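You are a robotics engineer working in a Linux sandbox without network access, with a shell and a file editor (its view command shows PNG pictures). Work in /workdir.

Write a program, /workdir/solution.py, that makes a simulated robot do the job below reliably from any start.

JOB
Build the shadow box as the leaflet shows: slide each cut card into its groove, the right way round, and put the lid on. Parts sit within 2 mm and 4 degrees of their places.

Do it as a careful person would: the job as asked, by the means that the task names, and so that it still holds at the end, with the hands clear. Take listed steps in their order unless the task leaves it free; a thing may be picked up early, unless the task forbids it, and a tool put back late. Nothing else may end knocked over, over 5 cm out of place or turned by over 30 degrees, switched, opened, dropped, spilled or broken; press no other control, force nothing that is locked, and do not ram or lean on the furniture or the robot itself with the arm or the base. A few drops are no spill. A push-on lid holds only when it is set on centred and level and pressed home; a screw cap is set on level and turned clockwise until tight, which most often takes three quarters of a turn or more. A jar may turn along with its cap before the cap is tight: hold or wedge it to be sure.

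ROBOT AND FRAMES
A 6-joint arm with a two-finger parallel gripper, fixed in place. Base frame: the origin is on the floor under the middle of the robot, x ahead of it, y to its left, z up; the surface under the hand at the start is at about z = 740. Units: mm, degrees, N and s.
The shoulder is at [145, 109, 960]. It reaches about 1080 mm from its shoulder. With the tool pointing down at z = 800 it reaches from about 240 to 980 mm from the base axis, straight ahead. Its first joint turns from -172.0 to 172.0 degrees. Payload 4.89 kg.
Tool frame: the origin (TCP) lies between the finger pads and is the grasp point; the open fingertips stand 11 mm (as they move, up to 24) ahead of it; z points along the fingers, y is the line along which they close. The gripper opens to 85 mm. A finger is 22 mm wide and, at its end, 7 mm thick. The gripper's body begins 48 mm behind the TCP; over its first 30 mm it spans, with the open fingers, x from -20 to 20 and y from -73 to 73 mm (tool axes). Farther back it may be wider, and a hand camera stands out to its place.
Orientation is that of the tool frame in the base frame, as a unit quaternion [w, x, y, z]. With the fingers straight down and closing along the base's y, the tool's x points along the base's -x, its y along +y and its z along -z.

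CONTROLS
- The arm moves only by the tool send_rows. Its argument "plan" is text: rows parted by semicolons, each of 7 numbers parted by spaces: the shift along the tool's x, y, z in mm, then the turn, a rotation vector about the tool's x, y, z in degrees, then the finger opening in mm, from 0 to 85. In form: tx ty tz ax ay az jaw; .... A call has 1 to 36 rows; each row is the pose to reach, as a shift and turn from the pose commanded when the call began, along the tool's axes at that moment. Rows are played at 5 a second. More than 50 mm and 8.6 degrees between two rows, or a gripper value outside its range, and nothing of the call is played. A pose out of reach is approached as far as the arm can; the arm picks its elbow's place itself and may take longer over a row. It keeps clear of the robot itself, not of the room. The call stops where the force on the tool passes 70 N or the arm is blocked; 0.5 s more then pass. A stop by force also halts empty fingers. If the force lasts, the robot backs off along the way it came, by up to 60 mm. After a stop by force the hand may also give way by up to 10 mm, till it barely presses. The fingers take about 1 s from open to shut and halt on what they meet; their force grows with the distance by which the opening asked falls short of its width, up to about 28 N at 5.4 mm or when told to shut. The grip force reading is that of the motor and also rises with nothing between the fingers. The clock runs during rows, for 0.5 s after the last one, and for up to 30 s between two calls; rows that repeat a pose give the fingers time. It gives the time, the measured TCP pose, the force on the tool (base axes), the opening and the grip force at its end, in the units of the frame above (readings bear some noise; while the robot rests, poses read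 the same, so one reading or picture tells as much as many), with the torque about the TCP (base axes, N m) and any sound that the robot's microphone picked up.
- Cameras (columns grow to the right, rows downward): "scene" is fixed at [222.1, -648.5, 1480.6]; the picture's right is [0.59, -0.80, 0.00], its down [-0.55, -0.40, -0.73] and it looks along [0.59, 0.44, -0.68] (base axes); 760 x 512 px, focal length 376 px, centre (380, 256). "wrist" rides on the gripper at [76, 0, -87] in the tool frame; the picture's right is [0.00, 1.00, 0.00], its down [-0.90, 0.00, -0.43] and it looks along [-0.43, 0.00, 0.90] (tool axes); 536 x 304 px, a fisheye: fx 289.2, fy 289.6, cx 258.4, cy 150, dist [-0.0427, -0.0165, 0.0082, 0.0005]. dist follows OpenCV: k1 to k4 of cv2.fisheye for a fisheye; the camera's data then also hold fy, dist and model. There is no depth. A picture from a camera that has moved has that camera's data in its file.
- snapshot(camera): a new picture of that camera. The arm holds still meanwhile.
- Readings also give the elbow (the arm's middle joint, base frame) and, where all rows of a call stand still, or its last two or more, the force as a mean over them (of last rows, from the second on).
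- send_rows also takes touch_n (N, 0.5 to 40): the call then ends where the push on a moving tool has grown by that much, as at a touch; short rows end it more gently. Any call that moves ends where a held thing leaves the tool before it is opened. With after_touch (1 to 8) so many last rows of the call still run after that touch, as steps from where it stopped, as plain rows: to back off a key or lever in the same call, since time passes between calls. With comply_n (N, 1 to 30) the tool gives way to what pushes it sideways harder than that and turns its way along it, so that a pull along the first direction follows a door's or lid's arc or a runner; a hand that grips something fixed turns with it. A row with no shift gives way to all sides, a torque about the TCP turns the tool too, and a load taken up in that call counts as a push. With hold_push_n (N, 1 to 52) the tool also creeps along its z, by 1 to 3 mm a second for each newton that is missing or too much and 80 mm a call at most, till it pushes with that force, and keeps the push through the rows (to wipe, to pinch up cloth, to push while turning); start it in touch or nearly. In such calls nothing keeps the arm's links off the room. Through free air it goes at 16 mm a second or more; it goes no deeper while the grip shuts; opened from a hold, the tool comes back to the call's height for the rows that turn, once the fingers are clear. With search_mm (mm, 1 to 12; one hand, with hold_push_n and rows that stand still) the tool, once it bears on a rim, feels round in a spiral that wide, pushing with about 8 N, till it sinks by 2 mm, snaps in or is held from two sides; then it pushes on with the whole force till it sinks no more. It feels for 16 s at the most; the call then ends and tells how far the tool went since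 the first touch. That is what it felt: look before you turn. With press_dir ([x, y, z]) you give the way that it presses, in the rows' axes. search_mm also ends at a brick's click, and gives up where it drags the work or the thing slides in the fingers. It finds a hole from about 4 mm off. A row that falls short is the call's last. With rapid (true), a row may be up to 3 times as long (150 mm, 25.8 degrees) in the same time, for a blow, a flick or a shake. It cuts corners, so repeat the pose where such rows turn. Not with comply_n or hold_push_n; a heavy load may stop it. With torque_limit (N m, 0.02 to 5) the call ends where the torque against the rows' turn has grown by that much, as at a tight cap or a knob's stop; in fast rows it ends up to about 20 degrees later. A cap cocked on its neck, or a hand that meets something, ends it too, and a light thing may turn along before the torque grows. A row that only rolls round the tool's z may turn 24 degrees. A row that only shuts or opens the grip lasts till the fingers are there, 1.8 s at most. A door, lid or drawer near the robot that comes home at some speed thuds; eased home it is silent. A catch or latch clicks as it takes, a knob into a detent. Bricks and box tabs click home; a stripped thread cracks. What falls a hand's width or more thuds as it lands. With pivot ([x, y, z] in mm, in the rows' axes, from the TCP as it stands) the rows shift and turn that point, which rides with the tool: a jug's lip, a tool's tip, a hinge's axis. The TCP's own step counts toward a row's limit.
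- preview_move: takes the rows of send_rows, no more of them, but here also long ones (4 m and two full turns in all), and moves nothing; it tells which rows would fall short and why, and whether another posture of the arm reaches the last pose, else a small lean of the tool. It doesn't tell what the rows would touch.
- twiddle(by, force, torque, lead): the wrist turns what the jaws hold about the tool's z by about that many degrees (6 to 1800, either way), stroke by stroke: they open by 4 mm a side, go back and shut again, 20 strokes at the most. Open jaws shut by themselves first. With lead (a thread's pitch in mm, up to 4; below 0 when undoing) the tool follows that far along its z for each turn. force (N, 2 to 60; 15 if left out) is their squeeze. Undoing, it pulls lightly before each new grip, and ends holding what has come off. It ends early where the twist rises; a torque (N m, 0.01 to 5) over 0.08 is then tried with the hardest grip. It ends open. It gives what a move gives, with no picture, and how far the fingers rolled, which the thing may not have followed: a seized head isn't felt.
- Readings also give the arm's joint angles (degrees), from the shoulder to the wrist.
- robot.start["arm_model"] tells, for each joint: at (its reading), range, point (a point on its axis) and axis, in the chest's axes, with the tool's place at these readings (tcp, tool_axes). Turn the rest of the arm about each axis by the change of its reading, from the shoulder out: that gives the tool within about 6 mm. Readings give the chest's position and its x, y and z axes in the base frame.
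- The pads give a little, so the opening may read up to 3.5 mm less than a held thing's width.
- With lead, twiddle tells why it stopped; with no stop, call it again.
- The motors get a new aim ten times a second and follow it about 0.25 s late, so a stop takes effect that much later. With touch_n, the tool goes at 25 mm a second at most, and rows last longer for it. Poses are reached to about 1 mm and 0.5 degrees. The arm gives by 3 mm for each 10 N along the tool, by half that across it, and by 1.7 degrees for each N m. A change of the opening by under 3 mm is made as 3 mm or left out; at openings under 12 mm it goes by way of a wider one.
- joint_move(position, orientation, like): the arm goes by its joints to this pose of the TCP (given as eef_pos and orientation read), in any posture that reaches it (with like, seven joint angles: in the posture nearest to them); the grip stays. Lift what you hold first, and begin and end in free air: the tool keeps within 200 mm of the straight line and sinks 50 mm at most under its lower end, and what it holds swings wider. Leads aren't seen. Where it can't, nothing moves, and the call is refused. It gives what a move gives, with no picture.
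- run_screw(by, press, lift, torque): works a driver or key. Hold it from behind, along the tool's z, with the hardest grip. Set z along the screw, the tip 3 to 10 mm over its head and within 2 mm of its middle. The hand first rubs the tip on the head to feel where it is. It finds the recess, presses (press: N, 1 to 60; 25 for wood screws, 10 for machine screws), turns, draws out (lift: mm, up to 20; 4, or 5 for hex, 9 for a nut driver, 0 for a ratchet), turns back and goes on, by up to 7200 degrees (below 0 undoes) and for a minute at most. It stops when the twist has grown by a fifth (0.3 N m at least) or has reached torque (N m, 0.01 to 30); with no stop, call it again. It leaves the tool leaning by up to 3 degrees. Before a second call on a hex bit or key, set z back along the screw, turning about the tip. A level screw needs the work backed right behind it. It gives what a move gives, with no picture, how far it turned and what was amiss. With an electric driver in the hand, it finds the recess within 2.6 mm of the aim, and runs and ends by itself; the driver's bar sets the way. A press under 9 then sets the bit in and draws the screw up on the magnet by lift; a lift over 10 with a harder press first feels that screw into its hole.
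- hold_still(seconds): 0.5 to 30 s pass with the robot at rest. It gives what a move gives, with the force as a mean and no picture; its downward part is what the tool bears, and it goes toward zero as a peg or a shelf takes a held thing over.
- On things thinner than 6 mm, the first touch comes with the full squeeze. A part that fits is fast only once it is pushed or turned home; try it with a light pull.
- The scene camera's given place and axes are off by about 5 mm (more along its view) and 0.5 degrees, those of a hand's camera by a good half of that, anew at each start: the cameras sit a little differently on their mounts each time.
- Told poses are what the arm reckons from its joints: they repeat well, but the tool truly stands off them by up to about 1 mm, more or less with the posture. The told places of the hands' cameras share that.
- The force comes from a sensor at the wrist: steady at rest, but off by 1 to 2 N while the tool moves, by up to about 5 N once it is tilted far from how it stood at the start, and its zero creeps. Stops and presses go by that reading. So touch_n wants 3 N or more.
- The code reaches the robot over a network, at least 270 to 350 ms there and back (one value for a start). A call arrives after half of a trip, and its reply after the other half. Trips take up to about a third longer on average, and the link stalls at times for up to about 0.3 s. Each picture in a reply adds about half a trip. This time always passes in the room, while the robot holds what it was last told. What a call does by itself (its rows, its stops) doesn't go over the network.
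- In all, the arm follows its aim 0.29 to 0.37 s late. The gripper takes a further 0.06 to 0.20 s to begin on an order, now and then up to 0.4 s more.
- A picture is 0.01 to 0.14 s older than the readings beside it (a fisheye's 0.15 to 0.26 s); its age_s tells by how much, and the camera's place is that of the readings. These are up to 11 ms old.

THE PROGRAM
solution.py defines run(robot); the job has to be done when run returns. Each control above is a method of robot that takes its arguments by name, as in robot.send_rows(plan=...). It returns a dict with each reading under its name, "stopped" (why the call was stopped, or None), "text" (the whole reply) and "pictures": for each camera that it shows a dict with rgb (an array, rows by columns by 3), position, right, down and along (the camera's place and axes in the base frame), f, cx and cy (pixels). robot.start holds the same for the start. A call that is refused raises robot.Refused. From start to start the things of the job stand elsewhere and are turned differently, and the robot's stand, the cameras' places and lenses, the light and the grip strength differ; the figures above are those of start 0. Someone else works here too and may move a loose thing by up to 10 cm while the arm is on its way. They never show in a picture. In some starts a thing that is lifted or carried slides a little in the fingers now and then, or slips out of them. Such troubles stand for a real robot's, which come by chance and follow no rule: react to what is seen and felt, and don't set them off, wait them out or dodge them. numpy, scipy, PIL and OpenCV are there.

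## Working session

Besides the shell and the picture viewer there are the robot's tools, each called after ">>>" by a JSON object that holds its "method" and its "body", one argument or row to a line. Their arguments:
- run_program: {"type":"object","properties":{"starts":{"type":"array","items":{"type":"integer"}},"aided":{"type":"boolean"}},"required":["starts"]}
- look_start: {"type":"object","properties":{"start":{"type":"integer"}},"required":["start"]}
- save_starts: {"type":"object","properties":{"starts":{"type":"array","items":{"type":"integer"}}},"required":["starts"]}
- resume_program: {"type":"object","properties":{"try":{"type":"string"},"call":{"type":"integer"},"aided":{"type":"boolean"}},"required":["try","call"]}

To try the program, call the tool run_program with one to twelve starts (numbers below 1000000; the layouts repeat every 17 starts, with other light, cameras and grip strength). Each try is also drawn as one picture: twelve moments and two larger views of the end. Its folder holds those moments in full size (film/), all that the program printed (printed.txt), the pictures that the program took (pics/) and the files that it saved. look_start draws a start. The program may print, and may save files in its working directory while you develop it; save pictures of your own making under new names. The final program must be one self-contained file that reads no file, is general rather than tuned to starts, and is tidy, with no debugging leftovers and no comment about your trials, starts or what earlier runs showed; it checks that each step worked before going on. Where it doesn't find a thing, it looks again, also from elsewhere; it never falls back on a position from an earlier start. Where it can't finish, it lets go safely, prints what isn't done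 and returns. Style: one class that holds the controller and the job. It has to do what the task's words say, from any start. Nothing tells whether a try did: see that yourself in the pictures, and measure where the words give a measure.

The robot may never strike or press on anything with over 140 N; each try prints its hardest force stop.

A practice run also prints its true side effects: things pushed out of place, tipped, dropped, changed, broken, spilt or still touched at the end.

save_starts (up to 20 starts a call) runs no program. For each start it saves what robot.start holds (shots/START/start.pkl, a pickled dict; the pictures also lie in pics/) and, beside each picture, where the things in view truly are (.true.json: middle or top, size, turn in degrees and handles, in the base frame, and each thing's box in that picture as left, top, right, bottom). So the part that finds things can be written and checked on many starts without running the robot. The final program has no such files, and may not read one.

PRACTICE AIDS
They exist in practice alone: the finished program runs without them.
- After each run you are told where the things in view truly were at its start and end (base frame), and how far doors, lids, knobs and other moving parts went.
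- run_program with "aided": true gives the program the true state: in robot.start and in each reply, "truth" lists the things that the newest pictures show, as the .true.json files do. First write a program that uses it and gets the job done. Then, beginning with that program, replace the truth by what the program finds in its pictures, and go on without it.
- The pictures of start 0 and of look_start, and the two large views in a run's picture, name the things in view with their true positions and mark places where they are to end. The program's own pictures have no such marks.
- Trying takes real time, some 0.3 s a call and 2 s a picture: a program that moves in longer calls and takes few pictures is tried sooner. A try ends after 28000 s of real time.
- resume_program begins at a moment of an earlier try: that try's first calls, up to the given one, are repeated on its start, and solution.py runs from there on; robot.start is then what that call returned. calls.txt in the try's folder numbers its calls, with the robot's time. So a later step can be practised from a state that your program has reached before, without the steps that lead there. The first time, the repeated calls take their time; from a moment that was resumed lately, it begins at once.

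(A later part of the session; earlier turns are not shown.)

```bash
cd /workdir && sed -n 420,900p solution.py
```

```text
    def fit(self, views, edges_of, pose, spread, reaches=(5, 3, 2, 2), apart=None):
        """Fits a thing's edges to the pictures; gives its pose and the share of edges found.

        spread is how far the pose may be off (mm and degrees, along its own axes). With apart,
        the poses that the views give each by itself, the hand camera's mount is fitted too.
        """
        calibrate = apart is not None
        spread = np.r_[spread, [3, 3, 3, 0.3, 0.3, 0.3]][:12 if calibrate else 6]
        first, values, share = pose, np.zeros(len(spread)), 0.0
        mount = self.mount
        for reach in reaches:
            matches, count = [], 0
            for view, guess in zip(views, apart or itertools.repeat(pose)):
                edges = edges_of(view, guess)
                if len(edges):
                    pixels, normals, offsets, steps = self.edge_steps(view, guess, edges, reach)
                    peak = (steps * (1 - 0.4 * (offsets / reach) ** 2)).argmax(1)
                    good = (steps[np.arange(len(peak)), peak] > 0.04) & (abs(offsets[peak]) < reach)
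                    found = pixels + offsets[peak][:, None] * normals
                    matches.append((view, edges[good, :3], found[good], normals[good]))
                    count += len(edges)
            if sum(len(match[1]) for match in matches) < 10:
                return pose, 0.0
            apart = None

            def misses(values):
                trial = first @ self.pose(values[:3], values[3:6])
                nudge = np.eye(4)
                if calibrate:
                    nudge = np.linalg.inv(self.mount) @ mount @ self.pose(values[6:9], values[9:])
                return np.concatenate([
                    (self.project(view, self.carry(trial, points), nudge) - found) * normals
                    for view, points, found, normals in matches]).sum(1)

            for _ in range(4):
                miss = misses(values)
                slopes = np.column_stack([(misses(values + 0.01 * axis) - miss) / 0.01
                                          for axis in np.eye(len(values))])
                weighted = slopes.T / (1 + (miss / max(reach / 4, np.median(abs(miss)))) ** 2)
                values = values - np.linalg.solve(weighted @ slopes + np.diag(spread ** -2.0),
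                                                  weighted @ miss + values / spread ** 2)
            share = (abs(misses(values)) < 1).sum() / count
            pose = first @ self.pose(values[:3], values[3:6])
            if calibrate:
                self.mount = mount @ self.pose(values[6:9], values[9:])
        return pose, share

    def best_nearby(self, views, edges_of, pose, moves, width):
        """The score of the best of some moves from a guessed pose, and the pose that it gives."""
        trials = pose @ moves
        scores, count = np.zeros(len(trials)), 1
        for view in views:
            points, tangents, bright = np.split(edges_of(view, pose), 3, axis=1)
            sight = self.carry(np.linalg.inv(pose), self.camera(view)[:3, 3]) - points
            across = np.cross(tangents, sight)
            across /= np.linalg.norm(across, axis=1, keepdims=True) + 1e-9
            across[(across * bright).sum(1) < 0] *= -1
            light, dark = (self.colour(view, self.carry(trials, points + side * across))
                           for side in (width, -width))
            steps = np.where(bright.any(1), (light - dark).mean(2),
                             np.sqrt(((light - dark) ** 2).mean(2)))
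            scores += np.tanh(steps / 0.2).sum(1)
            count += len(points)
        return scores.max() / count, trials[scores.argmax()]

    def grid(self, x, y, step, turns=(0,)):
        """Level moves: shifts of up to x and y either way, each with the turns about z."""
        shifts = itertools.product(np.arange(-x, x + 0.1, step), np.arange(-y, y + 0.1, step))
        return np.array([self.pose((*shift, 0), turn * Z) for shift in shifts for turn in turns])

    # ---------------------------------------------------------------- the things' shapes

    def case_boxes(self, case, margin):
        """The case's walls and floor, grown by a margin."""
        parts = [((side * RIB_X, -CASE_Y, 0), (side * CASE_X, CASE_Y, CASE_TOP))
                 for side in (-1, 1)]
        parts += [((-CASE_X, BACK_Y, 0), (CASE_X, CASE_Y, CASE_TOP)),
                  ((-CASE_X, -CASE_Y, 0), (CASE_X, CASE_Y, CASE_FLOOR))]
        return [self.box(case, np.minimum(a, b) - margin, np.maximum(a, b) + margin)
                for a, b in parts]

    def card_boxes(self):
        """The solid parts of the cards that are in the case or wait in their holders."""
        boxes = []
        for number in set(self.holders) - {self.part}:
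            pose = self.seat(number) if number < self.part else self.home(number)
            cut = np.array(CUTS[number])
            skyline = np.percentile(cut[:, 1], 60 if number < 4 else 30)
            parts = [(-CARD_X, CARD_X, 0, CARD_TOP if number == BLUE else skyline),
                     (-CARD_X, CARD_X, cut[:, 1].max(), CARD_TOP),
                     (-CARD_X, -62, 0, CARD_TOP), (62, CARD_X, 0, CARD_TOP)]
            boxes += [self.box(pose, (x0, -1.5, z0), (x1, 1.5, z1)) for x0, x1, z0, z1 in parts]
        return boxes

    def holder_boxes(self):
        return [self.box(self.board @ self.pose((x, y, HOLDER_HALF[2])), -HOLDER_HALF, HOLDER_HALF)
                for x, y in HOLDERS]

    def plate_boxes(self, plate, part):
        """A card or the lid as a solid slab, and the lid's knob."""
        if part != LID:
            half = np.array([CARD_X, CARD_THICK / 2, 0])
            return [self.box(plate, -half, half + CARD_TOP * Z)]
        lid = plate @ np.linalg.inv(LID_LYING)
        knob = np.array([KNOB_RADIUS, KNOB_RADIUS, 0])
        return [self.box(lid, (-LID_X, -LID_Y, 0), (LID_X, LID_Y, LID_THICK)),
                self.box(lid, -knob, knob + (LID_THICK + KNOB_HEIGHT) * Z)]

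    def solid_boxes(self):
        """The board, and whatever is known to stand on it but the part in work."""
        half = np.array([*BOARD_SIZE, 0]) / 2
        boxes = [self.box(self.board, BOARD_MIDDLE_Y * Y - half - BOARD_THICK * Z,
                          BOARD_MIDDLE_Y * Y + half)]
        if self.lid is not None:
            boxes += self.plate_boxes(self.lid, LID)
        return boxes + self.case_boxes(self.case, 0) + self.holder_boxes() + self.card_boxes()

    def corners(self, plate):
        return self.carry(plate, [(x, side * self.thick / 2, z)
                                  for x, z in self.rim for side in (-1, 1)])

    def plate_points(self, step):
        """Points spread over the solid of the part in work."""
        spots = itertools.product(np.linspace(4 - self.half, self.half - 4, int(140 / step) + 1),
                                  np.linspace(5, self.top - 5, int(90 / step) + 1))
        return np.array([(x, 0, z) for x, z in spots if self.part in (BLUE, LID)
                         or cv2.pointPolygonTest(np.float32(CUTS[self.part]), (x, z), True) < -2])

    def case_edges(self, view, case):
        """The case's edges that a view shows against a surely lighter or darker ground."""
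        eye = self.carry(np.linalg.inv(case), self.camera(view)[:3, 3])
        top, edges = CASE_TOP, []
        if eye[1] < CASE_Y:
            edges.append(self.edge((-CASE_X, CASE_Y, top), (CASE_X, CASE_Y, top), Y))
        edges.append(self.edge((-50, -CASE_Y, CASE_FLOOR * (eye[1] > -CASE_Y)),
                               (50, -CASE_Y, CASE_FLOOR * (eye[1] > -CASE_Y)), -Y))
        for side in (-1, 1):
            outer, wall, rib = side * CASE_X, side * WALL_X, side * RIB_X
            if side * eye[0] < CASE_X:
                edges.append(self.edge((outer, -CASE_Y, top), (outer, CASE_Y, top), side * X))
            for end in (-1, 1):
                if (side * eye[0] > CASE_X) != (end * eye[1] > CASE_Y):
                    edges.append(self.edge((outer, end * CASE_Y, 15), (outer, end * CASE_Y, top),
                                           side * X + end * Y))
            for number in CARDS:
                y = GROOVE_Y - PITCH * number
                edges.append(self.edge((wall, y + MOUTH, top), (wall, y + PITCH - MOUTH - 1, top),
                                       -side * X, 3.0))
                for end in (-1, 1):
                    lip, flank = y + end * MOUTH, y + end * GROOVE_HALF
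                    edges.append(self.edge((wall, lip, top), (rib, lip, top), end * Y))
                    if side * eye[0] < 20 and number >= self.part:
                        edges.append(self.edge((rib, flank, 30), (rib, flank, top - 15),
                                               end * Y, 12.0))
        edges = np.vstack(edges)
        boxes = self.case_boxes(case, -0.7) + self.card_boxes()
        return edges[self.shows(view, self.carry(case, edges[:, :3]), boxes)]

    def outline(self, corners, eye, outward):
        """A plate's edges round a closed line, each on the face where it bounds the image."""
        corners, edges = np.array([(x, 0, z) for x, z in corners], float), []
        for start, end in zip(corners, np.roll(corners, -1, axis=0)):
            open_side = outward * np.cross(Y, end - start)
            face = -np.sign(eye[1]) * np.sign(open_side @ (eye - start)) * self.thick / 2 * Y
            edges.append(self.edge(start + face, end + face))
        return np.vstack(edges)

    def plate_edges(self, view, plate, rim=True):
        """The edges that a view shows of the part's cut-out or moon, and of its rim."""
        eye = self.carry(np.linalg.inv(plate), self.camera(view)[:3, 3])
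        edges = [np.zeros((0, 9))]
        if self.part != LID and (self.part != BLUE or eye[1] < 0):
            edges.append(self.outline(CUTS[self.part], eye, -1))
        if rim:
            edges.append(self.outline(self.rim, eye, 1))
        edges = np.vstack(edges)
        boxes = self.case_boxes(self.case, -0.7) + self.holder_boxes() + self.card_boxes()
        return edges[self.shows(view, self.carry(plate, edges[:, :3]), boxes)]

    def lid_edges(self, view, lid, boxes=()):
        """A lying lid's outline, dark on light: upper edges, or lower ones where a side shows."""
        eye = self.carry(np.linalg.inv(lid), self.camera(view)[:3, 3])
        edges = []
        for out, along in ((LID_X * X, LID_Y * Y), (LID_Y * Y, LID_X * X)):
            for middle in (out, -out):
                height = (0 if (eye - middle) @ middle > 0 else LID_THICK) * Z
                edges.append(self.edge(middle - along + height, middle + along + height,
                                       middle / np.linalg.norm(middle)))
        edges = np.vstack(edges)
        return edges[self.shows(view, self.carry(lid, edges[:, :3]), boxes)]

    # ---------------------------------------------------------------- finding the things

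    @staticmethod
    def wooden(colours):
        """How much colours look like wood rather than the grey table, from 0 to 1."""
        warmth = (colours[..., 0] - colours[..., 2]) / (colours.sum(-1) + 0.05)
        return np.clip((warmth - 0.05) / 0.08, 0, 1)

    def board_colour(self, view):
        points = self.carry(self.board, [(x, y, 0) for x in range(-340, 341, 20)
                                         for y in range(-170, 111, 20)])
        colours = self.colour(view, points[self.shows(view, points)])
        return np.median(colours[colours[:, 0] >= np.median(colours[:, 0])], axis=0)

    def find_case(self):
        """Finds the board, by the scene camera or else by the hand's, and the case on it."""
        for heading in (None, 0, -45, 45):
            if heading is None:
                view = self.look("scene")
            else:
                self.board = self.pose(TABLE_Z * Z, (heading - 90) * Z)
                view = self.look_from(self.eyeing(self.board, (0, 450, 550), (0, 700, 0)))
            for contrast, guess in self.find_boards(view, (650, 0), 700):
                if contrast > 0.25 and 400 < np.hypot(*guess[:2, 3]) < 1000:
                    if guess[:2, 1] @ guess[:2, 3] < 0:
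                        guess = guess @ self.pose(turn=180 * Z)
                    self.board = guess @ self.pose(-BOARD_MIDDLE_Y * Y)
                    overview = self.look_from(self.overview())
                    if self.case_shows(overview):
                        return overview
        raise RuntimeError("the case is nowhere to be seen")

    def find_boards(self, view, middle, span):
        return self.find_oblongs(view, self.wooden, TABLE_Z + BOARD_THICK, BOARD_SIZE, middle, span)

    def overview(self, x=0.0):
        return self.eyeing(self.board, (x, -60, 480), (x, 10, 0))

    def case_shows(self, view):
        """Looks for the case on the board in a picture from above, and takes its pose if there."""
        board = self.find_boards(view, self.board[:2, 3], 300)[0][1]
        moves = self.grid(30, 30, 3, (-4, -2, 0, 2, 4))
        _, guess = max((self.best_nearby([view], self.case_edges,
                                         board @ self.pose(turn=turn * Z)
                                         @ self.pose(-BOARD_MIDDLE_Y * Y), moves, 2.5)
                        for turn in (0, 180)), key=lambda found: found[0])
        case, share = self.fit([view], self.case_edges, guess, (10, 10, 5, 0.01, 0.01, 3))
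        if share < 0.65:
            return False
        case[2, 3] = guess[2, 3]    # the fitted height only takes up the camera's error of scale
        self.board = self.case = case
        return True

    def measure_case(self, views):
        """Fits the case's pose and the hand camera's mount to pictures; tells if they agree."""
        moves = self.grid(15, 15, 1.5)
        apart = [self.fit([view], self.case_edges,
                          self.best_nearby([view], self.case_edges, self.case, moves, 1.2)[1],
                          (10, 10, 5, 0.5, 0.5, 2)) for view in views]
        good = [(view, pose) for view, (pose, share) in zip(views, apart) if share > 0.6]
        if len(good) < 5:
            return False
        views, poses = zip(*good)
        case, share = self.fit(views, self.case_edges, self.case, (10, 10, 0.3, 0.05, 0.05, 3),
                               (3, 3, 2, 2), poses)
        self.board = self.case = case
        return share > 0.7

    def follow_case(self, *views, reach=6):
        """Takes up a shift of the case that pictures show; tells whether they show the case.

        The larger the shift, the surer it must be; one past the case's stops is the board's.
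        """
        moves = self.grid(reach, reach, 1.5, np.arange(-(reach // 9), reach // 9 + 1) * 3)
        guess = self.best_nearby(views, self.case_edges, self.case, moves, 1.2)[1]
        case, share = self.fit(views, self.case_edges, guess, (3, 3, 0.01, 0.01, 0.01, 1),
                               (3, 2, 2))
        if share < 0.6 + 0.04 * min(np.linalg.norm(self.between(self.case, case)), 3):
            return False
        self.case = case
        if np.linalg.norm(self.between(self.board, case) * (1, 1, 1, 1, 1, 3)) > 5:
            self.board = case
        return True

    def seat(self, part):
        """Where a part is to end."""
        if part == LID:
            return self.case @ self.pose((CASE_TOP - SKIRT) * Z) @ LID_LYING
        return self.case @ self.pose((0, GROOVE_Y - PITCH * part, CASE_FLOOR))

    def home(self, number):
        return self.board @ self.pose((*self.holders[number], 0))

    def survey(self):
        """Finds and measures the case, and sorts out the cards; looks anew if pictures disagree."""
        for _ in range(3):
            self.mount = np.eye(4)
            views = [self.find_case()]
            fronts = [self.look_at_front(self.board @ self.pose((x, y, 0))) for x, y in CARD_GROUPS]
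            views += [self.look_from(self.case @ self.framed(place, x, -Z))
                      for place, x in OVER_CASE]
            if self.measure_case(views + fronts):
                return self.sort_cards(fronts)
        raise RuntimeError("the case could not be measured")

    def sort_cards(self, fronts):
        """Tells by the colours of their top bars which card is in which holder."""
        top_bar, costs = np.array([(x, 0, z) for x in range(-60, 61, 5) for z in (89, 92, 95)]), []
        for place in HOLDERS:
            view = fronts[np.linalg.norm(np.subtract(CARD_GROUPS, place), axis=1).argmin()]
            colours = self.colour(view, self.carry(self.board, top_bar + (*place, 0)))
            colour = (np.median(colours, axis=0) + 1e-3) / self.board_colour(view)
            costs.append(np.linalg.norm(np.log(colour / COLOURS), axis=1))
        self.holders = dict(zip(linear_sum_assignment(costs)[1], HOLDERS))

    def card_at(self, view, guess, spread):
        """The card's pose near a guess, if a picture shows it there and the right way round."""
        def cut_of(view, card):
            return self.plate_edges(view, card, rim=False)

        card, share = self.fit([view], self.plate_edges, guess, spread, (4, 3, 2, 2))
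        moves = self.grid(1.5, 1.5, 0.75)
        straight, mirrored = (self.best_nearby([view], cut_of, pose, moves, 1.5)[0]
                              for pose in (card, card @ self.pose(turn=180 * Z)))
        return card if share > 0.68 and straight > max(mirrored - 0.05, 0.3) else None

    def card_in_holder(self):
        """The card's pose if a picture shows it standing in its holder."""
        home = self.home(self.part)
        view = self.look_at_front(home)
        guess = self.best_nearby([view], self.plate_edges, home, self.grid(60, 0, 1.5), 1.5)[1]
        card = self.card_at(view, guess, (5, 0.5, 0.5, 1.5, 1, 0.5))
        return None if card is None else self.levelled(card)

    def card_in_groove(self):
        """The card's pose if a picture shows it in its groove."""
        view = self.look_at_front(self.seat(self.part))
        self.follow_case(view)
        return self.card_at(view, self.seat(self.part), (0.3, 0.2, 2, 0.3, 0.3, 0.1))

    def sits(self, plate):
        """Whether a pose is that of the part all the way home."""
        if plate is None:
            return False
        miss = abs(self.between(self.seat(self.part), plate))
        limits = (4, 3, 4, 2.5, 2.5, 2.5) if self.part == LID else (5, 5, 2.5, 4, 2.5, 2.5)
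        return (miss < limits).all()

    def spot_lid(self, view, middle, span, height=0.0):
        """The lid's pose if a picture from above shows it at about that height over the board."""
        pine = self.board_colour(view)
        boxes = [] if height else [self.box(self.case, (-CASE_X - 3, -CASE_Y - 3, 0),
                                            (CASE_X + 3, CASE_Y + 3, CASE_TOP))]

        def likeness(colours):
            """The lid's wood is darker than the board's, and less green."""
            ratio = np.log((colours + 0.01) / pine)
            return np.clip(-ratio.mean(-1) / 0.2, 0, 1) * np.clip(ratio @ (10, -20, 10) - 1, 0, 1)

        def edges_of(view, lid):
            return self.lid_edges(view, lid, boxes)

        top, size = self.board[2, 3] + height + LID_THICK, (2 * LID_X, 2 * LID_Y)
        spots = self.find_oblongs(view, likeness, top, size, middle[:2, 3], span, boxes)
        for contrast, spot in spots:
            if spot[:3, 0] @ self.board[:3, 0] < 0:
                spot = spot @ self.pose(turn=180 * Z)
            lid, share = self.fit([view], edges_of, spot @ self.pose(-LID_THICK * Z),
                                  (5, 5, 3, 1, 1, 3), (6, 4, 2, 2))
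            if contrast > 0.45 and share > 0.65:
                level = lid[2, 2] > np.cos(np.radians(2.5))
                return (self.levelled(lid) if level else lid) @ LID_LYING
        return None

    def lid_on_board(self):
        """The lid's pose if it shows from above, measured from right over its knob."""
        lid = self.spot_lid(self.look_from(self.overview(120)), self.board, 450)
        for _ in range(3):
            if lid is None:
                break
            over = self.levelled(lid @ np.linalg.inv(LID_LYING))
            goal = over @ self.framed((0, 0, 180), -Y, -Z)
            if self.room([goal], 85, self.solid_boxes()) < 15:
                break
            lid, former = self.spot_lid(self.look_from(goal), over, 230), lid
            if lid is not None and np.linalg.norm(self.between(former, lid)[:3]) < 15:
                return lid
        return None

    def lid_on_case(self):
        """The lid's pose if a picture shows it lying on top of the case."""
        view = self.look_from(self.case @ self.framed((0, 45, 260), -Y, -Z))
        return self.spot_lid(view, self.case, 230, CASE_TOP - SKIRT)

    # ---------------------------------------------------------------- finding a fallen part

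    def tint_map(self, view):
        """Per pixel: how far off the part's tint shows, how far one sees, and if tint tells."""
        rows, columns = view["image"].shape[:2]
        slope = np.dstack(np.meshgrid(range(columns), range(rows))) - (view["cx"], view["cy"])
        slope = slope / (view["f"], view["fy"])
        radius, angles = np.linalg.norm(slope, axis=2) + 1e-9, np.linspace(0, 1.4, 50)
        radii = angles * np.polyval([*view["dist"][::-1], 1], angles ** 2)
        angle = np.interp(radius, radii, angles)
        rays = np.dstack([slope * (np.sin(angle) / radius)[..., None], np.cos(angle)])[::2, ::2]
        eye, far = self.camera(view)[:3, 3], self.carry(self.camera(view), 1000 * rays)
        table = self.box(self.board, (-500, -230, -BOARD_THICK), (500, 500, -BOARD_THICK - 1))
        solids, case = view["hand"] + self.solid_boxes(), self.case_boxes(self.case, 4)
        depth, to_table, to_case = (
            cv2.resize(1000 * (1 - self.covered(far, eye, boxes)), (columns, rows),
                       interpolation=cv2.INTER_NEAREST) for boxes in (solids, [table], case))
        ratio = np.log((view["image"] + 0.02) / (self.board_colour(view) + 0.02))
        tint = ratio @ TINT_AXES
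        low, high = TINTS[self.part]
        alike = ((tint > low) & (tint < high)).all(2)
        tells = np.ones_like(alike)
        nearest, farthest = cv2.erode(depth, np.ones((7, 7))), cv2.dilate(depth, np.ones((7, 7)))
        if self.part == LID:        # of the same wood as the case
            tells = ~alike | (to_case > 999)
        if self.part == SILVER:     # a mirror: as grey as the table, or as dark as the case
            tells = np.where(farthest > 999, ~alike, alike | (tint[..., 2] > low[2] + 0.4))
            alike |= ((nearest > 999) & (to_table < 999)
                      & (abs(tint - 0.05 * X) < (0.12, 0.07, 0.6)).all(2))
        depth[(radius > 0.95) | (nearest < 150)] = 0
        depth[[0, -1]] = depth[:, [0, -1]] = 0
        off = cv2.distanceTransform(1 - cv2.medianBlur(alike.astype(np.uint8), 3), cv2.DIST_L2, 3)
        return np.dstack([np.minimum(off, 999), depth, tells]).astype(np.float32)

    def read_map(self, view, points):
        """For points: how many pixels off the tint, which are seen, and where tint tells."""
        off, depth, tells = np.moveaxis(self.sample(view["map"], self.project(view, points)), -1, 0)
        return off, np.linalg.norm(self.camera(view)[:3, 3] - points, axis=-1) < depth + 4, tells

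    def plate_scores(self, views, poses, points, edges, blur):
        """How well poses cover the part's tint, and lay its edges on edges in the pictures."""
        across = np.cross(Y, edges[:, 3:6]) * (self.thick / 2 + blur)
        points, left, right = (self.carry(poses, some)
                               for some in (points, edges[:, :3] + across, edges[:, :3] - across))
        scores = -1.0 * len(views) * (points[..., 2] < TABLE_Z - 2).mean(1)
        for view in views:
            sight = self.camera(view)[:3, 3] - points.mean(1)
            facing = abs((sight * poses[:, :3, 1]).sum(1)) / np.linalg.norm(sight, axis=1) + 0.1
            off, seen, tells = self.read_map(view, points)
            steps = np.linalg.norm(self.colour(view, left) - self.colour(view, right), axis=-1)
            by_tint = seen * tells * (np.exp(-off / blur) - 0.45)
            by_edges = self.read_map(view, left)[1] * (np.tanh(steps / 0.25) - 0.4)
            scores += facing * (by_tint.mean(1) + by_edges.mean(1))
        return scores / len(views)

    def plate_guesses(self, views, count=6000):
        """Poses through spots in space at which the pictures agree on the part's tint."""
        spots = np.mgrid[-420:420:5, -260:260:5, -10:240:5].reshape(3, -1).T
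        before_leaflet = (spots[:, 1] < LEAFLET_Y + 0.7 * spots[:, 2]) | (spots[:, 2] < 0)
        spots, votes = self.carry(self.board, spots[before_leaflet]), np.zeros(before_leaflet.sum())
        for view in views:
            off, seen, tells = self.read_map(view, spots)
            votes += seen * tells * np.where(off < 1, 1, np.where(off < 4, 0, -1.5))
        spots = spots[np.argsort(-votes)[:min((votes > 1.4).sum(), 3000)]]
        if len(spots) < 10:
            return np.array([self.board])
        a, b, c = spots[self.random.integers(len(spots), size=(3, 10 * count))]
        normals = np.cross(b - a, c - a)
        sizes = np.linalg.norm(normals, axis=1)
        good = np.argsort((sizes < 500) | (np.linalg.norm([b - a, c - a], axis=2).max(0) > 175),
                          kind="stable")[:count]
        y = (normals[good] + 1e-6) / (sizes[good, None] + 1e-6)
        x = np.cross(y, self.random.normal(size=(count, 3)))
        x /= np.linalg.norm(x, axis=1, keepdims=True)
        poses = self.pose(a[good], np.zeros((count, 3)))
        poses[:, :3, :3] = np.stack([x, y, np.cross(x, y)], axis=2)
        through = self.random.choice(self.plate_points(13), count)
        return poses @ self.pose(-through, np.zeros((count, 3)))

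    def home_in(self, views, poses):
        """The best pose for the part that can be bred from rough guesses."""
        points = self.plate_points(13)
        lines = [self.rim] if self.part == LID else [self.rim, CUTS[self.part]]
        edges = np.vstack([self.outline(corners, Z, 1) for corners in lines])[::3]
        for spread, keep in zip(np.geomspace(12, 0.6, 16), np.geomspace(120, 6, 16)):
            blur = max(spread / 2, 0.7)
            scores = self.plate_scores(views, poses, points, edges, blur)
            poses = poses[np.argsort(-scores)[:int(keep)]]
            moves = self.random.normal(size=(2, int(2400 / keep), 3)) * spread
            moves *= self.random.random(moves.shape) < 0.5
            moves = self.about_middle(self.pose(moves[0], 0.7 * moves[1]))
            trials = poses[:, None] @ np.r_[self.flips(), moves]
            scores = self.plate_scores(views, trials.reshape(-1, 4, 4), points, edges, blur)
            poses = trials[range(len(poses)), scores.reshape(len(poses), -1).argmax(1)]
        return poses[self.plate_scores(views, poses, points, edges, 0.7).argmax()]
```

```bash
cd /workdir && sed -n 900,1404p solution.py
```

```text
    def about_middle(self, moves):
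        return self.pose(self.top / 2 * Z) @ moves @ self.pose(-self.top / 2 * Z)

    def flips(self):
        """The four ways to fill the same outline: as it is, or turned about x, y or z."""
        return self.about_middle(self.pose(turn=180 * np.eye(4)[:, 1:]))

    def knob_votes(self, views, lid):
        """How many more pictures show a knob on the lid's front than show plain grain."""
        knob = self.carry(lid, np.mgrid[-14:15:2, -22:-21, -10:11:2].reshape(3, -1).T + LID_Y * Z)
        votes = 0
        for view in views:
            sight = knob.mean(0) - self.camera(view)[:3, 3]
            if (sight @ lid[:3, 1] > 0.4 * np.linalg.norm(sight)
                    and self.shows(view, knob, self.solid_boxes()).all()):
                left, right = (self.colour(view, knob + x * lid[:3, 0]).mean(1) for x in (-2, 2))
                votes += np.sign(abs(np.log((left + 0.03) / (right + 0.03))).mean() - 0.035)
        return votes

    def plate_anywhere(self, views):
        """The part's pose, however it lies, from pictures from several sides; or None."""
        for view in views:
            view["map"] = self.tint_map(view)
        guesses = self.plate_guesses(views), np.array([*self.stands(17)])
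        starts = [(plate, (3, 3, 3, 2, 2, 2)) for poses in guesses
                  for plate in self.home_in(views, poses) @ self.flips()]
        slots = [self.seat(LID)] if self.part == LID else [*map(self.seat, CARDS[self.part:]),
                                                            self.home(self.part)]
        starts += [(slot @ flip, (1, 0.3, 1, 0.3, 0.3, 0.2))
                   for slot in slots for flip in self.flips()[::3]]
        reaches = (7, 5, 3, 2, 2) if self.part == LID else (3, 3, 2, 2)
        fits = [self.fit(views, self.plate_edges, *start, reaches) for start in starts]
        proofs = [(share - 0.62) * sum(len(self.plate_edges(view, plate)) for view in views)
                  + 3 * plate[2, 2] for plate, share in fits]
        plate, share = fits[np.argmax(proofs)]
        if self.part == GOLD and self.rightward is not None and plate[:3, 0] @ self.rightward < 0:
            plate = plate @ self.flips()[3]     # its two faces look alike
        if self.part == LID:
            plate = max(plate @ self.flips(), key=lambda lid: self.knob_votes(views, lid)
                        + lid[:3, 0] @ self.board[:3, 0] / 4 - lid[2, 1] / 4)
        return plate if share > 0.69 and max(proofs) > 55 else None

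    def search(self):
        """Looks all over the board for the part, and anew at the case and at the lid."""
        self.ceiling, views = 260.0, []
        for eyes in SEARCH_EYES:
            views += [self.look_from(self.eyeing(self.board, eye, (0.8 * eye[0], 5, 30)))
                      for eye in eyes]
            if not self.follow_case(*views, reach=18):
                self.case_shows(self.look_from(self.overview()))
            if self.part != LID:
                self.lid = self.spot_lid(views[3], self.board, 450)
            plate = self.plate_anywhere(views)
            if plate is not None:
                self.ceiling = max(170.0, self.corners(plate)[:, 2].max() - self.board[2, 3] + 70)
                return plate
        raise RuntimeError(f"the {PARTS[self.part]} is nowhere to be seen")

    # ---------------------------------------------------------------- room for the hand

    def balls(self, tools, jaws):
        """Centres and radii of balls round hand and wrist at tool poses, and which are in reach."""
        x, out, back, radii = FINGER_BALLS.T
        jaws = np.broadcast_to(jaws, len(tools))[:, None]
        parts = [np.dstack(np.broadcast_arrays(x, side * (jaws / 2 + out),
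                                               FINGERTIP - 13 * (jaws / 85) ** 2 - back))
                 for side in (-1, 1)]
        centres = [self.carry(tools, part) for part in (*parts, BODY_BALLS[:, :3])]
        last, middle, first, roll = self.wrist(tools)
        centres.append(np.stack([last, middle, (middle + first) / 2, first], axis=1))
        stretch = np.linalg.norm(first - self.shoulder, axis=1)
        return (np.hstack(centres), np.r_[radii, radii, BODY_BALLS[:, 3], 60, 60, 50, 62],
                (stretch < ARM_LENGTH) & (abs(roll) < MAX_ROLL))

    def room(self, tools, jaws, boxes):
        """How far hand and wrist stay from boxes, table and leaflet; below zero if out of reach."""
        centres, radii, in_reach = self.balls(np.asarray(tools), jaws)
        leaflet = self.box(self.board @ self.pose((0, LEAFLET_Y, -BOARD_THICK), -36 * X),
                           (-265, 0, 0), (265, 200, 340))
        table = self.box(self.board, (-900, TABLE_FRONT, -900), (900, 900, -BOARD_THICK))
        distance = np.inf
        for inverse, low, high in [leaflet, table, *boxes]:
            local = self.carry(inverse, centres)
            outside = np.maximum(np.maximum(low - local, local - high), 0)
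            distance = np.minimum(distance, np.sqrt(np.einsum("pnk,pnk->pn", outside, outside)))
        return np.where(in_reach, (distance - radii).min(1), -1.0)

    def rim_pinches(self, plate):
        """Ways to pinch a plate's rim; a grip is the plate's pose in the tool's frame.

        Where there is no room for the hand in the plate's plane, it comes at a slant: the lower
        finger then scoops the rim up. On a card that stands in a slot, that would lever the board.
        """
        spots = [(x, z, normal) for z, normal in ((self.top, 0), (0, 180))
                 for x in (0, -22, 22, -44, 44, -61, 61)]
        spots += [(side * self.half, z, side * 90) for side in (-1, 1)
                  for z in np.linspace(12, self.top - 12, 5)]
        ways = [(x, z, normal + lean, roll, abs(lean) / 50 + (abs(x) + self.top - z) / 250)
                for x, z, normal in spots for lean in range(-40, 41, 10) for roll in (0, 180)]
        x, z, way, roll, plain = np.array(ways).T
        rims = (self.pose(np.outer(x, X) + np.outer(z, Z), np.outer(way + 180, Y))
                @ self.pose(turn=np.outer(roll, Z)))
        if self.part != LID:
            plain += 1.5 * np.ceil((np.minimum(abs(way), 360 - abs(way)) - 55) / 100)
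        lying, upright, found = abs(plate[2, 1]) > 0.7, abs(plate[2, 1]) < 0.06, []
        for depth, shallow in ((GRIP_DEPTH, 0), (20, 0.4), (12, 1.5), (7, 3)):
            grips = np.linalg.inv(rims @ self.pose((depth - FINGERTIP) * Z))
            direct = self.lead_home(grips) & (self.part != LID)
            for (gap, narrow), slant in itertools.product(
                    ((14, 0), (7, 0.4), (3.5, 1.2), (1.6, 4)),
                    (0, -12, 12, -24, 24, -36, 36, -48, 48, -58, 58)):
                # Over a lying plate the upper finger keeps a wide gap, however close the lower is.
                across, spare = depth * np.tan(np.radians(slant)), max(8 - gap, 0) / 2 * lying
                some = np.zeros(len(rims), PINCH).view(np.recarray)
                some.tool = (plate @ self.pose(spare * np.sign(plate[2, 1]) * Y) @ rims
                             @ self.pose(turn=slant * X)
                             @ self.pose((0, across, depth - FINGERTIP)))
                some.grip, some.direct = grips, direct & (abs(slant) < 15)
                some.depth, some.slant, some.width = depth, abs(slant), self.thick
                some.jaw = self.thick + 2 * (gap + spare + abs(across))
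                some.margin = min(gap / 3.5 - 0.2, 2.5)
                steep = abs(slant) > (0 if upright else 40)
                some.cost = (plain + roll / 900 + 1.5 * ~direct + shallow + narrow
                             + (slant / 20) ** 2 + LAST_RESORT * steep)
                found.append(some)
        return found

    def knob_pinches(self, lid):
        """Ways to take the lid by its knob, along the knob or leaning."""
        roll, lean = np.array([*itertools.product(range(-180, 180, 15), range(-60, 61, 15))]).T
        height = LID_THICK + 4 + 9 * abs(np.sin(np.radians(lean)))
        tools = (self.pose(np.outer(height, Z), np.outer(roll, Z)) @ self.framed((0, 0, 0), -Y, -Z)
                 @ self.pose(turn=np.outer(lean, Y)) @ self.pose(-FINGERTIP * Z))
        found = []
        for flip in self.flips()[::2]:
            some = np.zeros(len(tools), PINCH).view(np.recarray)
            some.grip = np.linalg.inv(tools) @ LID_LYING
            some.tool = lid @ flip @ np.linalg.inv(some.grip)
            some.direct = self.lead_home(some.grip)
            some.depth, some.width, some.jaw, some.margin = 12, 2 * KNOB_RADIUS, 55, 1.5
            some.cost = abs(roll) / 200 + abs(lean) / 60 - 3
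            found.append(some[some.direct])
        return found

    def pinches(self, plate):
        """Ways to take the part that have not failed, the best first."""
        found = self.rim_pinches(plate) + (self.knob_pinches(plate) if self.part == LID else [])
        found = np.concatenate(found).view(np.recarray)
        tilt = np.degrees(np.arccos(np.clip(-found.tool[:, 2, 2], -1, 1)))
        found.cost += np.maximum(tilt - 45, 0) / 15
        found = found[(tilt < 80) & (found.jaw < 70) & ~self.has_failed(found.tool)]
        return found[np.argsort(found.cost)]

    def lead_home(self, grips):
        """Whether the part, held in these ways, can go straight down into its place."""
        tools = self.seat(self.part) @ np.linalg.inv(grips)
        rooms = [self.room(self.shifted(tools, up * Z), 14, []) for up in (30, CARRY_Z)]
        if self.part == LID:
            return (tools[:, 2, 2] < -0.45) & (np.minimum(*rooms) > 0)
        x, _, z = np.linalg.inv(grips)[:, :3, 3].T
        return (tools[:, 2, 2] < -0.75) & (abs(x) < 52) & (z > 70) & (np.minimum(*rooms) > 0)

    def way_in(self, tool):
        """The pose from which the tool comes straight on, and more poses to check on the way."""
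        before = tool @ self.pose(-50 * Z)
        return [before, *(tool @ self.pose(-back * Z) for back in (8, 16, 30)),
                *(self.shifted(before, up * Z) for up in (20, 45, 80)), self.shifted(tool, 80 * Z)]

    def has_failed(self, tools):
        """Whether tool poses are near one at which the fingers got nowhere before."""
        axis, near = [-60 * Z, 20 * Z], np.zeros(tools.shape[:-2], bool)
        for failed in self.failed:
            apart = self.carry(tools, axis) - self.carry(failed, axis)
            near |= np.linalg.norm(apart, axis=-1).sum(-1) < 20
        return near

    def choose_pinch(self, plate, most=np.inf):
        """The best pinch under a cost that has room and is in reach; or None."""
        pinches, others = self.pinches(plate), self.solid_boxes()
        pinches, boxes = pinches[pinches.cost < most], others + self.plate_boxes(plate, self.part)
        for some in np.array_split(pinches, len(pinches) // 300 + 1):
            for pinch in some[self.room(some.tool, some.jaw, boxes) > some.margin]:
                way, shutting = self.way_in(pinch.tool), np.linspace(pinch.jaw, pinch.width, 6)
                if (self.room(way[:-1], pinch.jaw, boxes).min() > pinch.margin
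                        and self.room([pinch.tool] * 6, shutting, others).min() > 0
                        and self.room(way[-1:], 0, others) > 0
                        and self.reaches(*self.on_the_way(way[0]), pinch.tool)):
                    return pinch
        return None

    def slid(self, card, shift):
        """How a lying card rests after a small shift; None if it would meet a step or tip off."""
        card, solid = self.shifted(card, shift), self.plate_points(6)
        rim = 0.97 * self.outline(self.rim, Z, 1)[:, :3] * (1, 0, 1) + 1.5 * Z
        middle, points = self.carry(card, solid.mean(0)), self.carry(card, np.r_[solid, rim])
        ground = TABLE_Z + 1e5 * self.covered(points * (1, 1, 0) + TABLE_Z * Z, middle + 1e5 * Z,
                                              self.solid_boxes())
        x, y, _ = self.carry(np.linalg.inv(self.board), middle)
        if ((ground - points[:, 2]).max() > 5 or y < BOARD_FRONT + 10
                or abs(x) > BOARD_SIZE[0] / 2 - 10):
            return None
        spans = np.c_[points[:, :2] - middle[:2], np.ones(len(points))]
        *slopes, height = linprog(Z, -spans, -ground - CARD_THICK / 2, bounds=(None, None)).x
        old, new = card[:3, 1] * np.sign(card[2, 1]), np.r_[np.negative(slopes), 1]
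        turn = np.degrees(np.cross(old, new / np.linalg.norm(new)))
        return self.pose((*middle[:2], height), turn) @ self.pose(-middle) @ card

    def fingertip_way(self, card, shift):
        """The first and last pose of shut fingertips that shove a card by an edge; or None."""
        lines = [(self.rim, 1)] + [(CUTS[self.part], -1)] * (self.part != BLUE)
        edges = [self.outline(corners, Z, side) * (1, 0, 1, *[side] * 6) for corners, side in lines]
        points, along, _ = np.split(np.vstack(edges), 3, axis=1)
        free, heading = np.cross(Y, along), shift @ card[:3, :3] / np.linalg.norm(shift)
        arms = points - self.plate_points(4).mean(0)
        aside, boxes = abs(np.cross(arms, heading)[:, 1]), self.solid_boxes()
        for k in np.argsort(aside + 60 * free @ heading - arms @ heading / 6):
            spot = points[k] + 12 * free[k]
            if (free[k] @ heading > -0.75 or aside[k] > 22
                    or (abs((points - spot) @ np.c_[along[k], free[k]]) < (15, 10)).all(1).any()):
                continue
            place = (*self.carry(card, spot)[:2], self.carry(card, points[k])[2] + FINGERTIP)
            for x in card[:3, :3] @ along[k] * [[1], [-1]]:
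                way = [self.framed(place + share * shift, x, -Z) for share in np.linspace(0, 1, 12)]
                if (self.room(self.shifted(way, 3 * Z), 0, boxes).min() > 1.5
                        and not self.has_failed(way[0])
                        and self.reaches(*self.on_the_way(way[0]), way[-1])):
                    return way[0], way[-1]
        return None

    def choose_shove(self, card, most):
        """The fingertips' way that shoves a lying card to a pinch under a cost; or None."""
        best = None
        for heading in (-90, -60, -120, -30, -150, 0, 180):
            step, pose = self.pose(turn=heading * Z)[:3, 0] * 7, card
            for count in range(1, 34):
                pose = self.slid(pose, step)
                if pose is None:
                    break
                if count > 1 and (count % 4 == 0 or self.slid(pose, step) is None):
                    pinch = self.choose_pinch(pose, most - count / 10)
                    shift = self.board[:3, :3] @ step * count
                    way = None if pinch is None else self.fingertip_way(card, shift)
                    if way is not None:
                        best, most = way, pinch.cost + count / 10 - 0.3
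        return best

    def unhooking(self, plate):
        """The shift that draws a part out of a standing card's window, so that it lifts alone."""
        rim = self.carry(plate, self.outline(self.rim, Z, 1)[:, :3])
        bars = [(inverse, low - 2 * Y, high + 2 * Y) for inverse, low, high in self.card_boxes()]
        under = self.covered(rim, rim.mean(0) + 1e5 * Z, bars) > 0
        y = (rim - rim.mean(0)) @ self.board[:3, 1]
        if not under.any() or np.ptp(y) < 20:
            return np.zeros(3)
        side = np.sign(y[under].mean())
        return -side * ((side * y).max() - (side * y[under]).min() + 5) * Y + 5 * Z

    # ---------------------------------------------------------------- handling the parts

    def take(self, pinch):
        """Takes the part and lifts it clear."""
        tool, before = pinch.tool, self.way_in(pinch.tool)[0]
        self.travel(self.raised(before, self.ceiling - 30), jaw=pinch.jaw)
        self.move(before, tool, step=5, touch_n=6)
        if np.linalg.norm(self.between(self.aim, tool)[:3]) < pinch.depth / 3:
            self.set_jaw(0.0)
        narrowest, widest = 0.5 * pinch.width, 1.3 * pinch.width + 1 + pinch.slant / 3
        if self.jaw > 0 or not narrowest < self.reply["gripper_width"] < widest:
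            self.failed.append(tool)
            self.set_jaw(pinch.jaw)
            self.move(before, step=10)
            return
        # The pads centre the part and square its rim; the round knob they leave turned as it is.
        miss = self.between(self.measured(), tool) * (1, 0, 1, 0, 1, pinch.width > self.thick)
        self.held, self.grip = pinch, self.pose(miss[:3], miss[3:]) @ pinch.grip
        out = self.unhooking(tool @ pinch.grip)
        if out.any():
            self.move(self.shifted(tool, out), step=5, touch_n=6)
        x = self.between(self.board, self.aim)[0]
        clear = self.shifted(self.aloft(self.aim), (np.clip(x, -185, 185) - x) * X)
        self.move(self.shifted(self.aim, 80 * Z), clear, step=15)

    def aloft(self, tool):
        """The tool pose, lifted till the held part clears everything."""
        return self.raised(tool, CARRY_Z + tool[2, 3] - self.corners(tool @ self.grip)[:, 2].min())

    def can_carry(self, tool):
        return self.holding() and self.reaches(*self.on_the_way(self.aloft(tool)), tool)

    def carry_over(self, tool):
        """Carries the held part to right over a tool pose; tells whether it is still held."""
        poses = self.route(self.on_the_way(self.aloft(tool), CARRY_Z)[1:], 25)
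        self.move(*map(self.aloft, [self.aim, *poses]), step=45)
        return self.holding()

    def let_go(self, gap):
        """Opens the fingers by a gap on either side and draws them up clear."""
        self.set_jaw(min(max(self.reply["gripper_width"] + 2 * gap, 14.0), 85.0))
        self.held = None
        self.move(self.raised(self.shifted(self.aim, 40 * Z), 170), step=15)

    def slippage(self, camera, reach, step, spread):
        """How a camera shows the held part to lie off where its grip puts it; or None."""
        view, guess = self.look(camera), self.measured() @ self.grip
        level = self.grid(reach, reach, step, range(-15, 16, 2))
        moves = self.about_middle(self.pose(turn=90 * X) @ level @ self.pose(turn=-90 * X))
        rough = self.best_nearby([view], self.plate_edges, guess, moves, 1 + step / 2)[1]
        plate, share = self.fit([view], self.plate_edges, rough, (*spread, 0.01, 2, 0.01),
                                (4, 3, 2, 2))
        return self.between(guess, plate) if share > 0.7 else None

    def gauge_card(self):
        """Shows the scene camera both faces of the held card, so that its error cancels."""
        place = self.carry(self.board, (150, -120, 220))
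        facing = self.framed(place, np.cross(self.scene_eye - place, Z), Z)
        pairs = [self.tool_for(facing @ self.pose(turn=np.outer((turn, turn + 180), Z)))
                 for turn in (0, 25, -25)]
        pair = max(pairs, key=lambda tools: self.room(tools, 0, []).min() > 0)
        slips = [self.slippage("scene", 36, 3, (3, 0.01, 3))
                 for tool in pair if self.can_carry(tool) and self.carry_over(tool)]
        slips = [slip for slip in slips if slip is not None]
        if len(slips) == 2 and (np.ptp(slips, axis=0) < (40, 1, 6, 1, 3, 1)).all():
            slip = np.mean(slips, axis=0)
            slip[2] = min(slip[2], 0)   # the error in height stays: better to reckon the card low
            self.grip = self.grip @ self.pose(*np.split(slip, 2))

    def gauge_lid(self):
        """Takes up how far the held lid has turned about its round knob, or slid."""
        slip = self.slippage("wrist", 4, 1, (1, 1, 1))
        if slip is not None:
            self.grip = self.grip @ self.pose(*np.split(slip, 2))

    def stands(self, lean):
        """Poses in which the part stands beside the case and leans to it, the handiest first."""
        for turn, facing, y in ((0, 90, -30), (0, -90, -30), (0, 90, 30), (0, -90, 30),
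                                (-90, 90, -15), (90, -90, -15), (-90, 90, 20), (90, -90, 20),
                                (90, 90, 0), (-90, -90, 0), (180, 90, -15), (180, -90, -15)):
            height = 2 * self.half if turn % 180 else self.top
            if self.part != LID or facing < 0:      # the knob outward
                yield (self.case @ self.pose((-CASE_X - 30 - self.thick, y, 0), lean * Y)
                       @ self.pose(height / 2 * Z, facing * Z) @ self.pose(turn=turn * Y)
                       @ self.pose(-self.top / 2 * Z))

    def lean_on_case(self):
        """Stands the held part against the case's side, or else puts it back where it was."""
        boxes = self.solid_boxes()
        for tool in map(self.tool_for, self.stands(4 + self.thick / 2)):
            way = [self.shifted(tool, up * Z) for up in (-6, 20, 45, 80)]
            if (tool[2, 2] < -0.45 and self.room(way, self.held.width + 12, boxes).min() > 2
                    and self.can_carry(tool)):
                break
        else:
            tool = self.held.tool
            self.failed.append(tool)
        if self.carry_over(tool):
            self.move(self.shifted(tool, -15 * Z), step=5, touch_n=5)

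    def shove(self, first, last):
        """Sets the shut fingertips down beside an edge of a lying card and shoves it along."""
        self.failed.append(first)
        self.travel(self.shifted(first, 30 * Z), jaw=0.0)
        self.move(self.shifted(first, -7 * Z), step=3, touch_n=4)
        height = self.aim[2, 3] - first[2, 3]
        if height < 3:
            self.move(self.shifted(last, (height - 0.3) * Z), step=5, touch_n=12)
        self.rise(170, step=15)

    def feed_card(self, x, y):
        """Slides the held card into its groove as far as the fingers can go; tells if it went.

        A corner that catches on the bevelled mouth is pushed sideways: the card is then drawn
        back and offered up a little further that way.
        """
        def tool_at(height):
            return self.tool_for(self.seat(self.part) @ self.pose((x, y, height - CASE_FLOOR)))

        def push():
            return np.subtract(self.reply["wrist_force"], unloaded) @ self.case[:3, :3]

        def glides(depth):
            return self.move(tool_at(CASE_TOP - depth), step=2, touch_n=4.5) and push()[2] < 2.2

        # The fingers stay above the back wall and the cards behind, where they have room to open.
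        pads = self.carry(np.linalg.inv(self.grip), [(side, 0, FINGERTIP) for side in (-11, 11)])
        lowest = CASE_TOP + (3 if self.part == BLUE else -1) - pads[:, 2].min()
        if not (self.can_carry(tool_at(lowest)) and self.carry_over(tool_at(CARRY_Z))):
            return False
        unloaded, view = self.reply["wrist_force"], self.look()
        view["hand"].append(self.box(self.measured() @ self.grip, (-80, -2.5, -30), (80, 2.5, 98)))
        self.follow_case(view)
        for sidestep in (1.2, 1.8, 0):
            if not (self.move(tool_at(CASE_TOP + 7), step=4, touch_n=4.5) and push()[2] < 2.2):
                break
            self.settle()
            unloaded = self.reply["wrist_force"]
            if all(map(glides, (4, 8, 13, 22))):
                self.move(tool_at(lowest), step=5, touch_n=6)
                return True
            aside = push()[0]
            self.move(tool_at(CASE_TOP + 11), step=10)
            x += sidestep * np.sign(aside)
        self.move(self.aloft(self.aim), step=10)
        return False

    def insert_card(self):
        """Feeds the card in; one that was scooped up or has missed is first gauged in the hand."""
        for misses, (x, y) in enumerate(PROBES):
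            if misses or self.held.slant:
                self.gauge_card()
            if self.feed_card(x, y):
                return True
        return False

    def set_lid(self):
        """Presses the held lid on, or at least lays it on the case; tells if it got there."""
        def tool_at(height):
            return self.tool_for(self.case @ self.pose((x, y, height)) @ LID_LYING)

        for x, y in PROBES:
            if not (self.can_carry(tool_at(CASE_TOP)) and self.carry_over(tool_at(CARRY_Z))):
                return False
            self.gauge_lid()
            if self.move(tool_at(CASE_TOP + 5), step=5, touch_n=6):
                self.settle()
            if self.holding():
                self.move(tool_at(CASE_TOP - SKIRT - 8), step=2, touch_n=10)
            if self.measured()[2, 3] < tool_at(CASE_TOP - SKIRT / 3)[2, 3]:
                break
        return True

    def bring(self, plate):
        """Takes the part to its place, or else to where it is better taken."""
        pinch = self.choose_pinch(plate)
        cost = np.inf if pinch is None else pinch.cost
        if cost > DOUBTFUL and abs(plate[2, 1]) > 0.65 and self.part != LID:
            way = self.choose_shove(plate, min(cost - 3, LAST_RESORT))
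            if way is not None:
                return self.shove(*way)
        if pinch is None:
            raise RuntimeError(f"the {PARTS[self.part]} lies where the fingers cannot take it")
        self.take(pinch)
        put_in = self.set_lid if self.part == LID else self.insert_card
        placed = self.holding() and pinch.direct and put_in()
        if self.holding() and not placed:
            self.lean_on_case()
        if self.held is not None:
            self.rightward = (self.aim @ self.grip)[:3, 0]
        self.let_go(6.0 + 0.4 * (pinch.width - CARD_THICK) if self.jaw == 0 else 0.0)
        self.ceiling = 170.0 if placed else 260.0

    # ---------------------------------------------------------------- the job

    def place_card(self):
        """Brings a card into its groove, and again from wherever it slips to, until it sits."""
        for _ in range(16):
            card = self.card_in_holder()
            if card is None:
                card = self.search()
            else:
                self.ceiling = 170.0
            if not self.sits(card):
                self.bring(card)
                card = self.card_in_groove()
            if self.sits(card):
                return
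        raise RuntimeError(f"the {PARTS[self.part]} does not come to sit in its groove")

    def place_lid(self):
        """Puts the lid on, and again from wherever it slips to, until it sits."""
        self.follow_case(self.look_from(self.case @ self.framed((0, -10, 170), -X, -Z)))
        lid = self.lid_on_board()
        for _ in range(10):
            if lid is None:
                lid = self.search()
            if not self.sits(lid):
                self.bring(lid)
                lid = self.lid_on_case()
            if self.sits(lid):
                return
        raise RuntimeError("the lid does not come to sit on the case")

    def give_up(self, reason):
        """Puts back what is held, gets the hand clear and says what is left undone."""
        if self.holding():
            if self.carry_over(self.held.tool):
                self.move(self.held.tool, step=3, touch_n=5)
            self.let_go(10.0)
        print(f"Stopped: {reason}. Not in place: the {', the '.join(PARTS[self.part:])}.")

    def build(self):
        try:
            self.survey()
            for part in CARDS:
                self.begin(part)
                self.place_card()
            self.begin(LID)
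            self.place_lid()
            print("The six cards are in their grooves and the lid is on.")
        except (RuntimeError, self.robot.Refused) as reason:
            self.give_up(reason)


def run(robot):
    ShadowBoxBuilder(robot).build()
```

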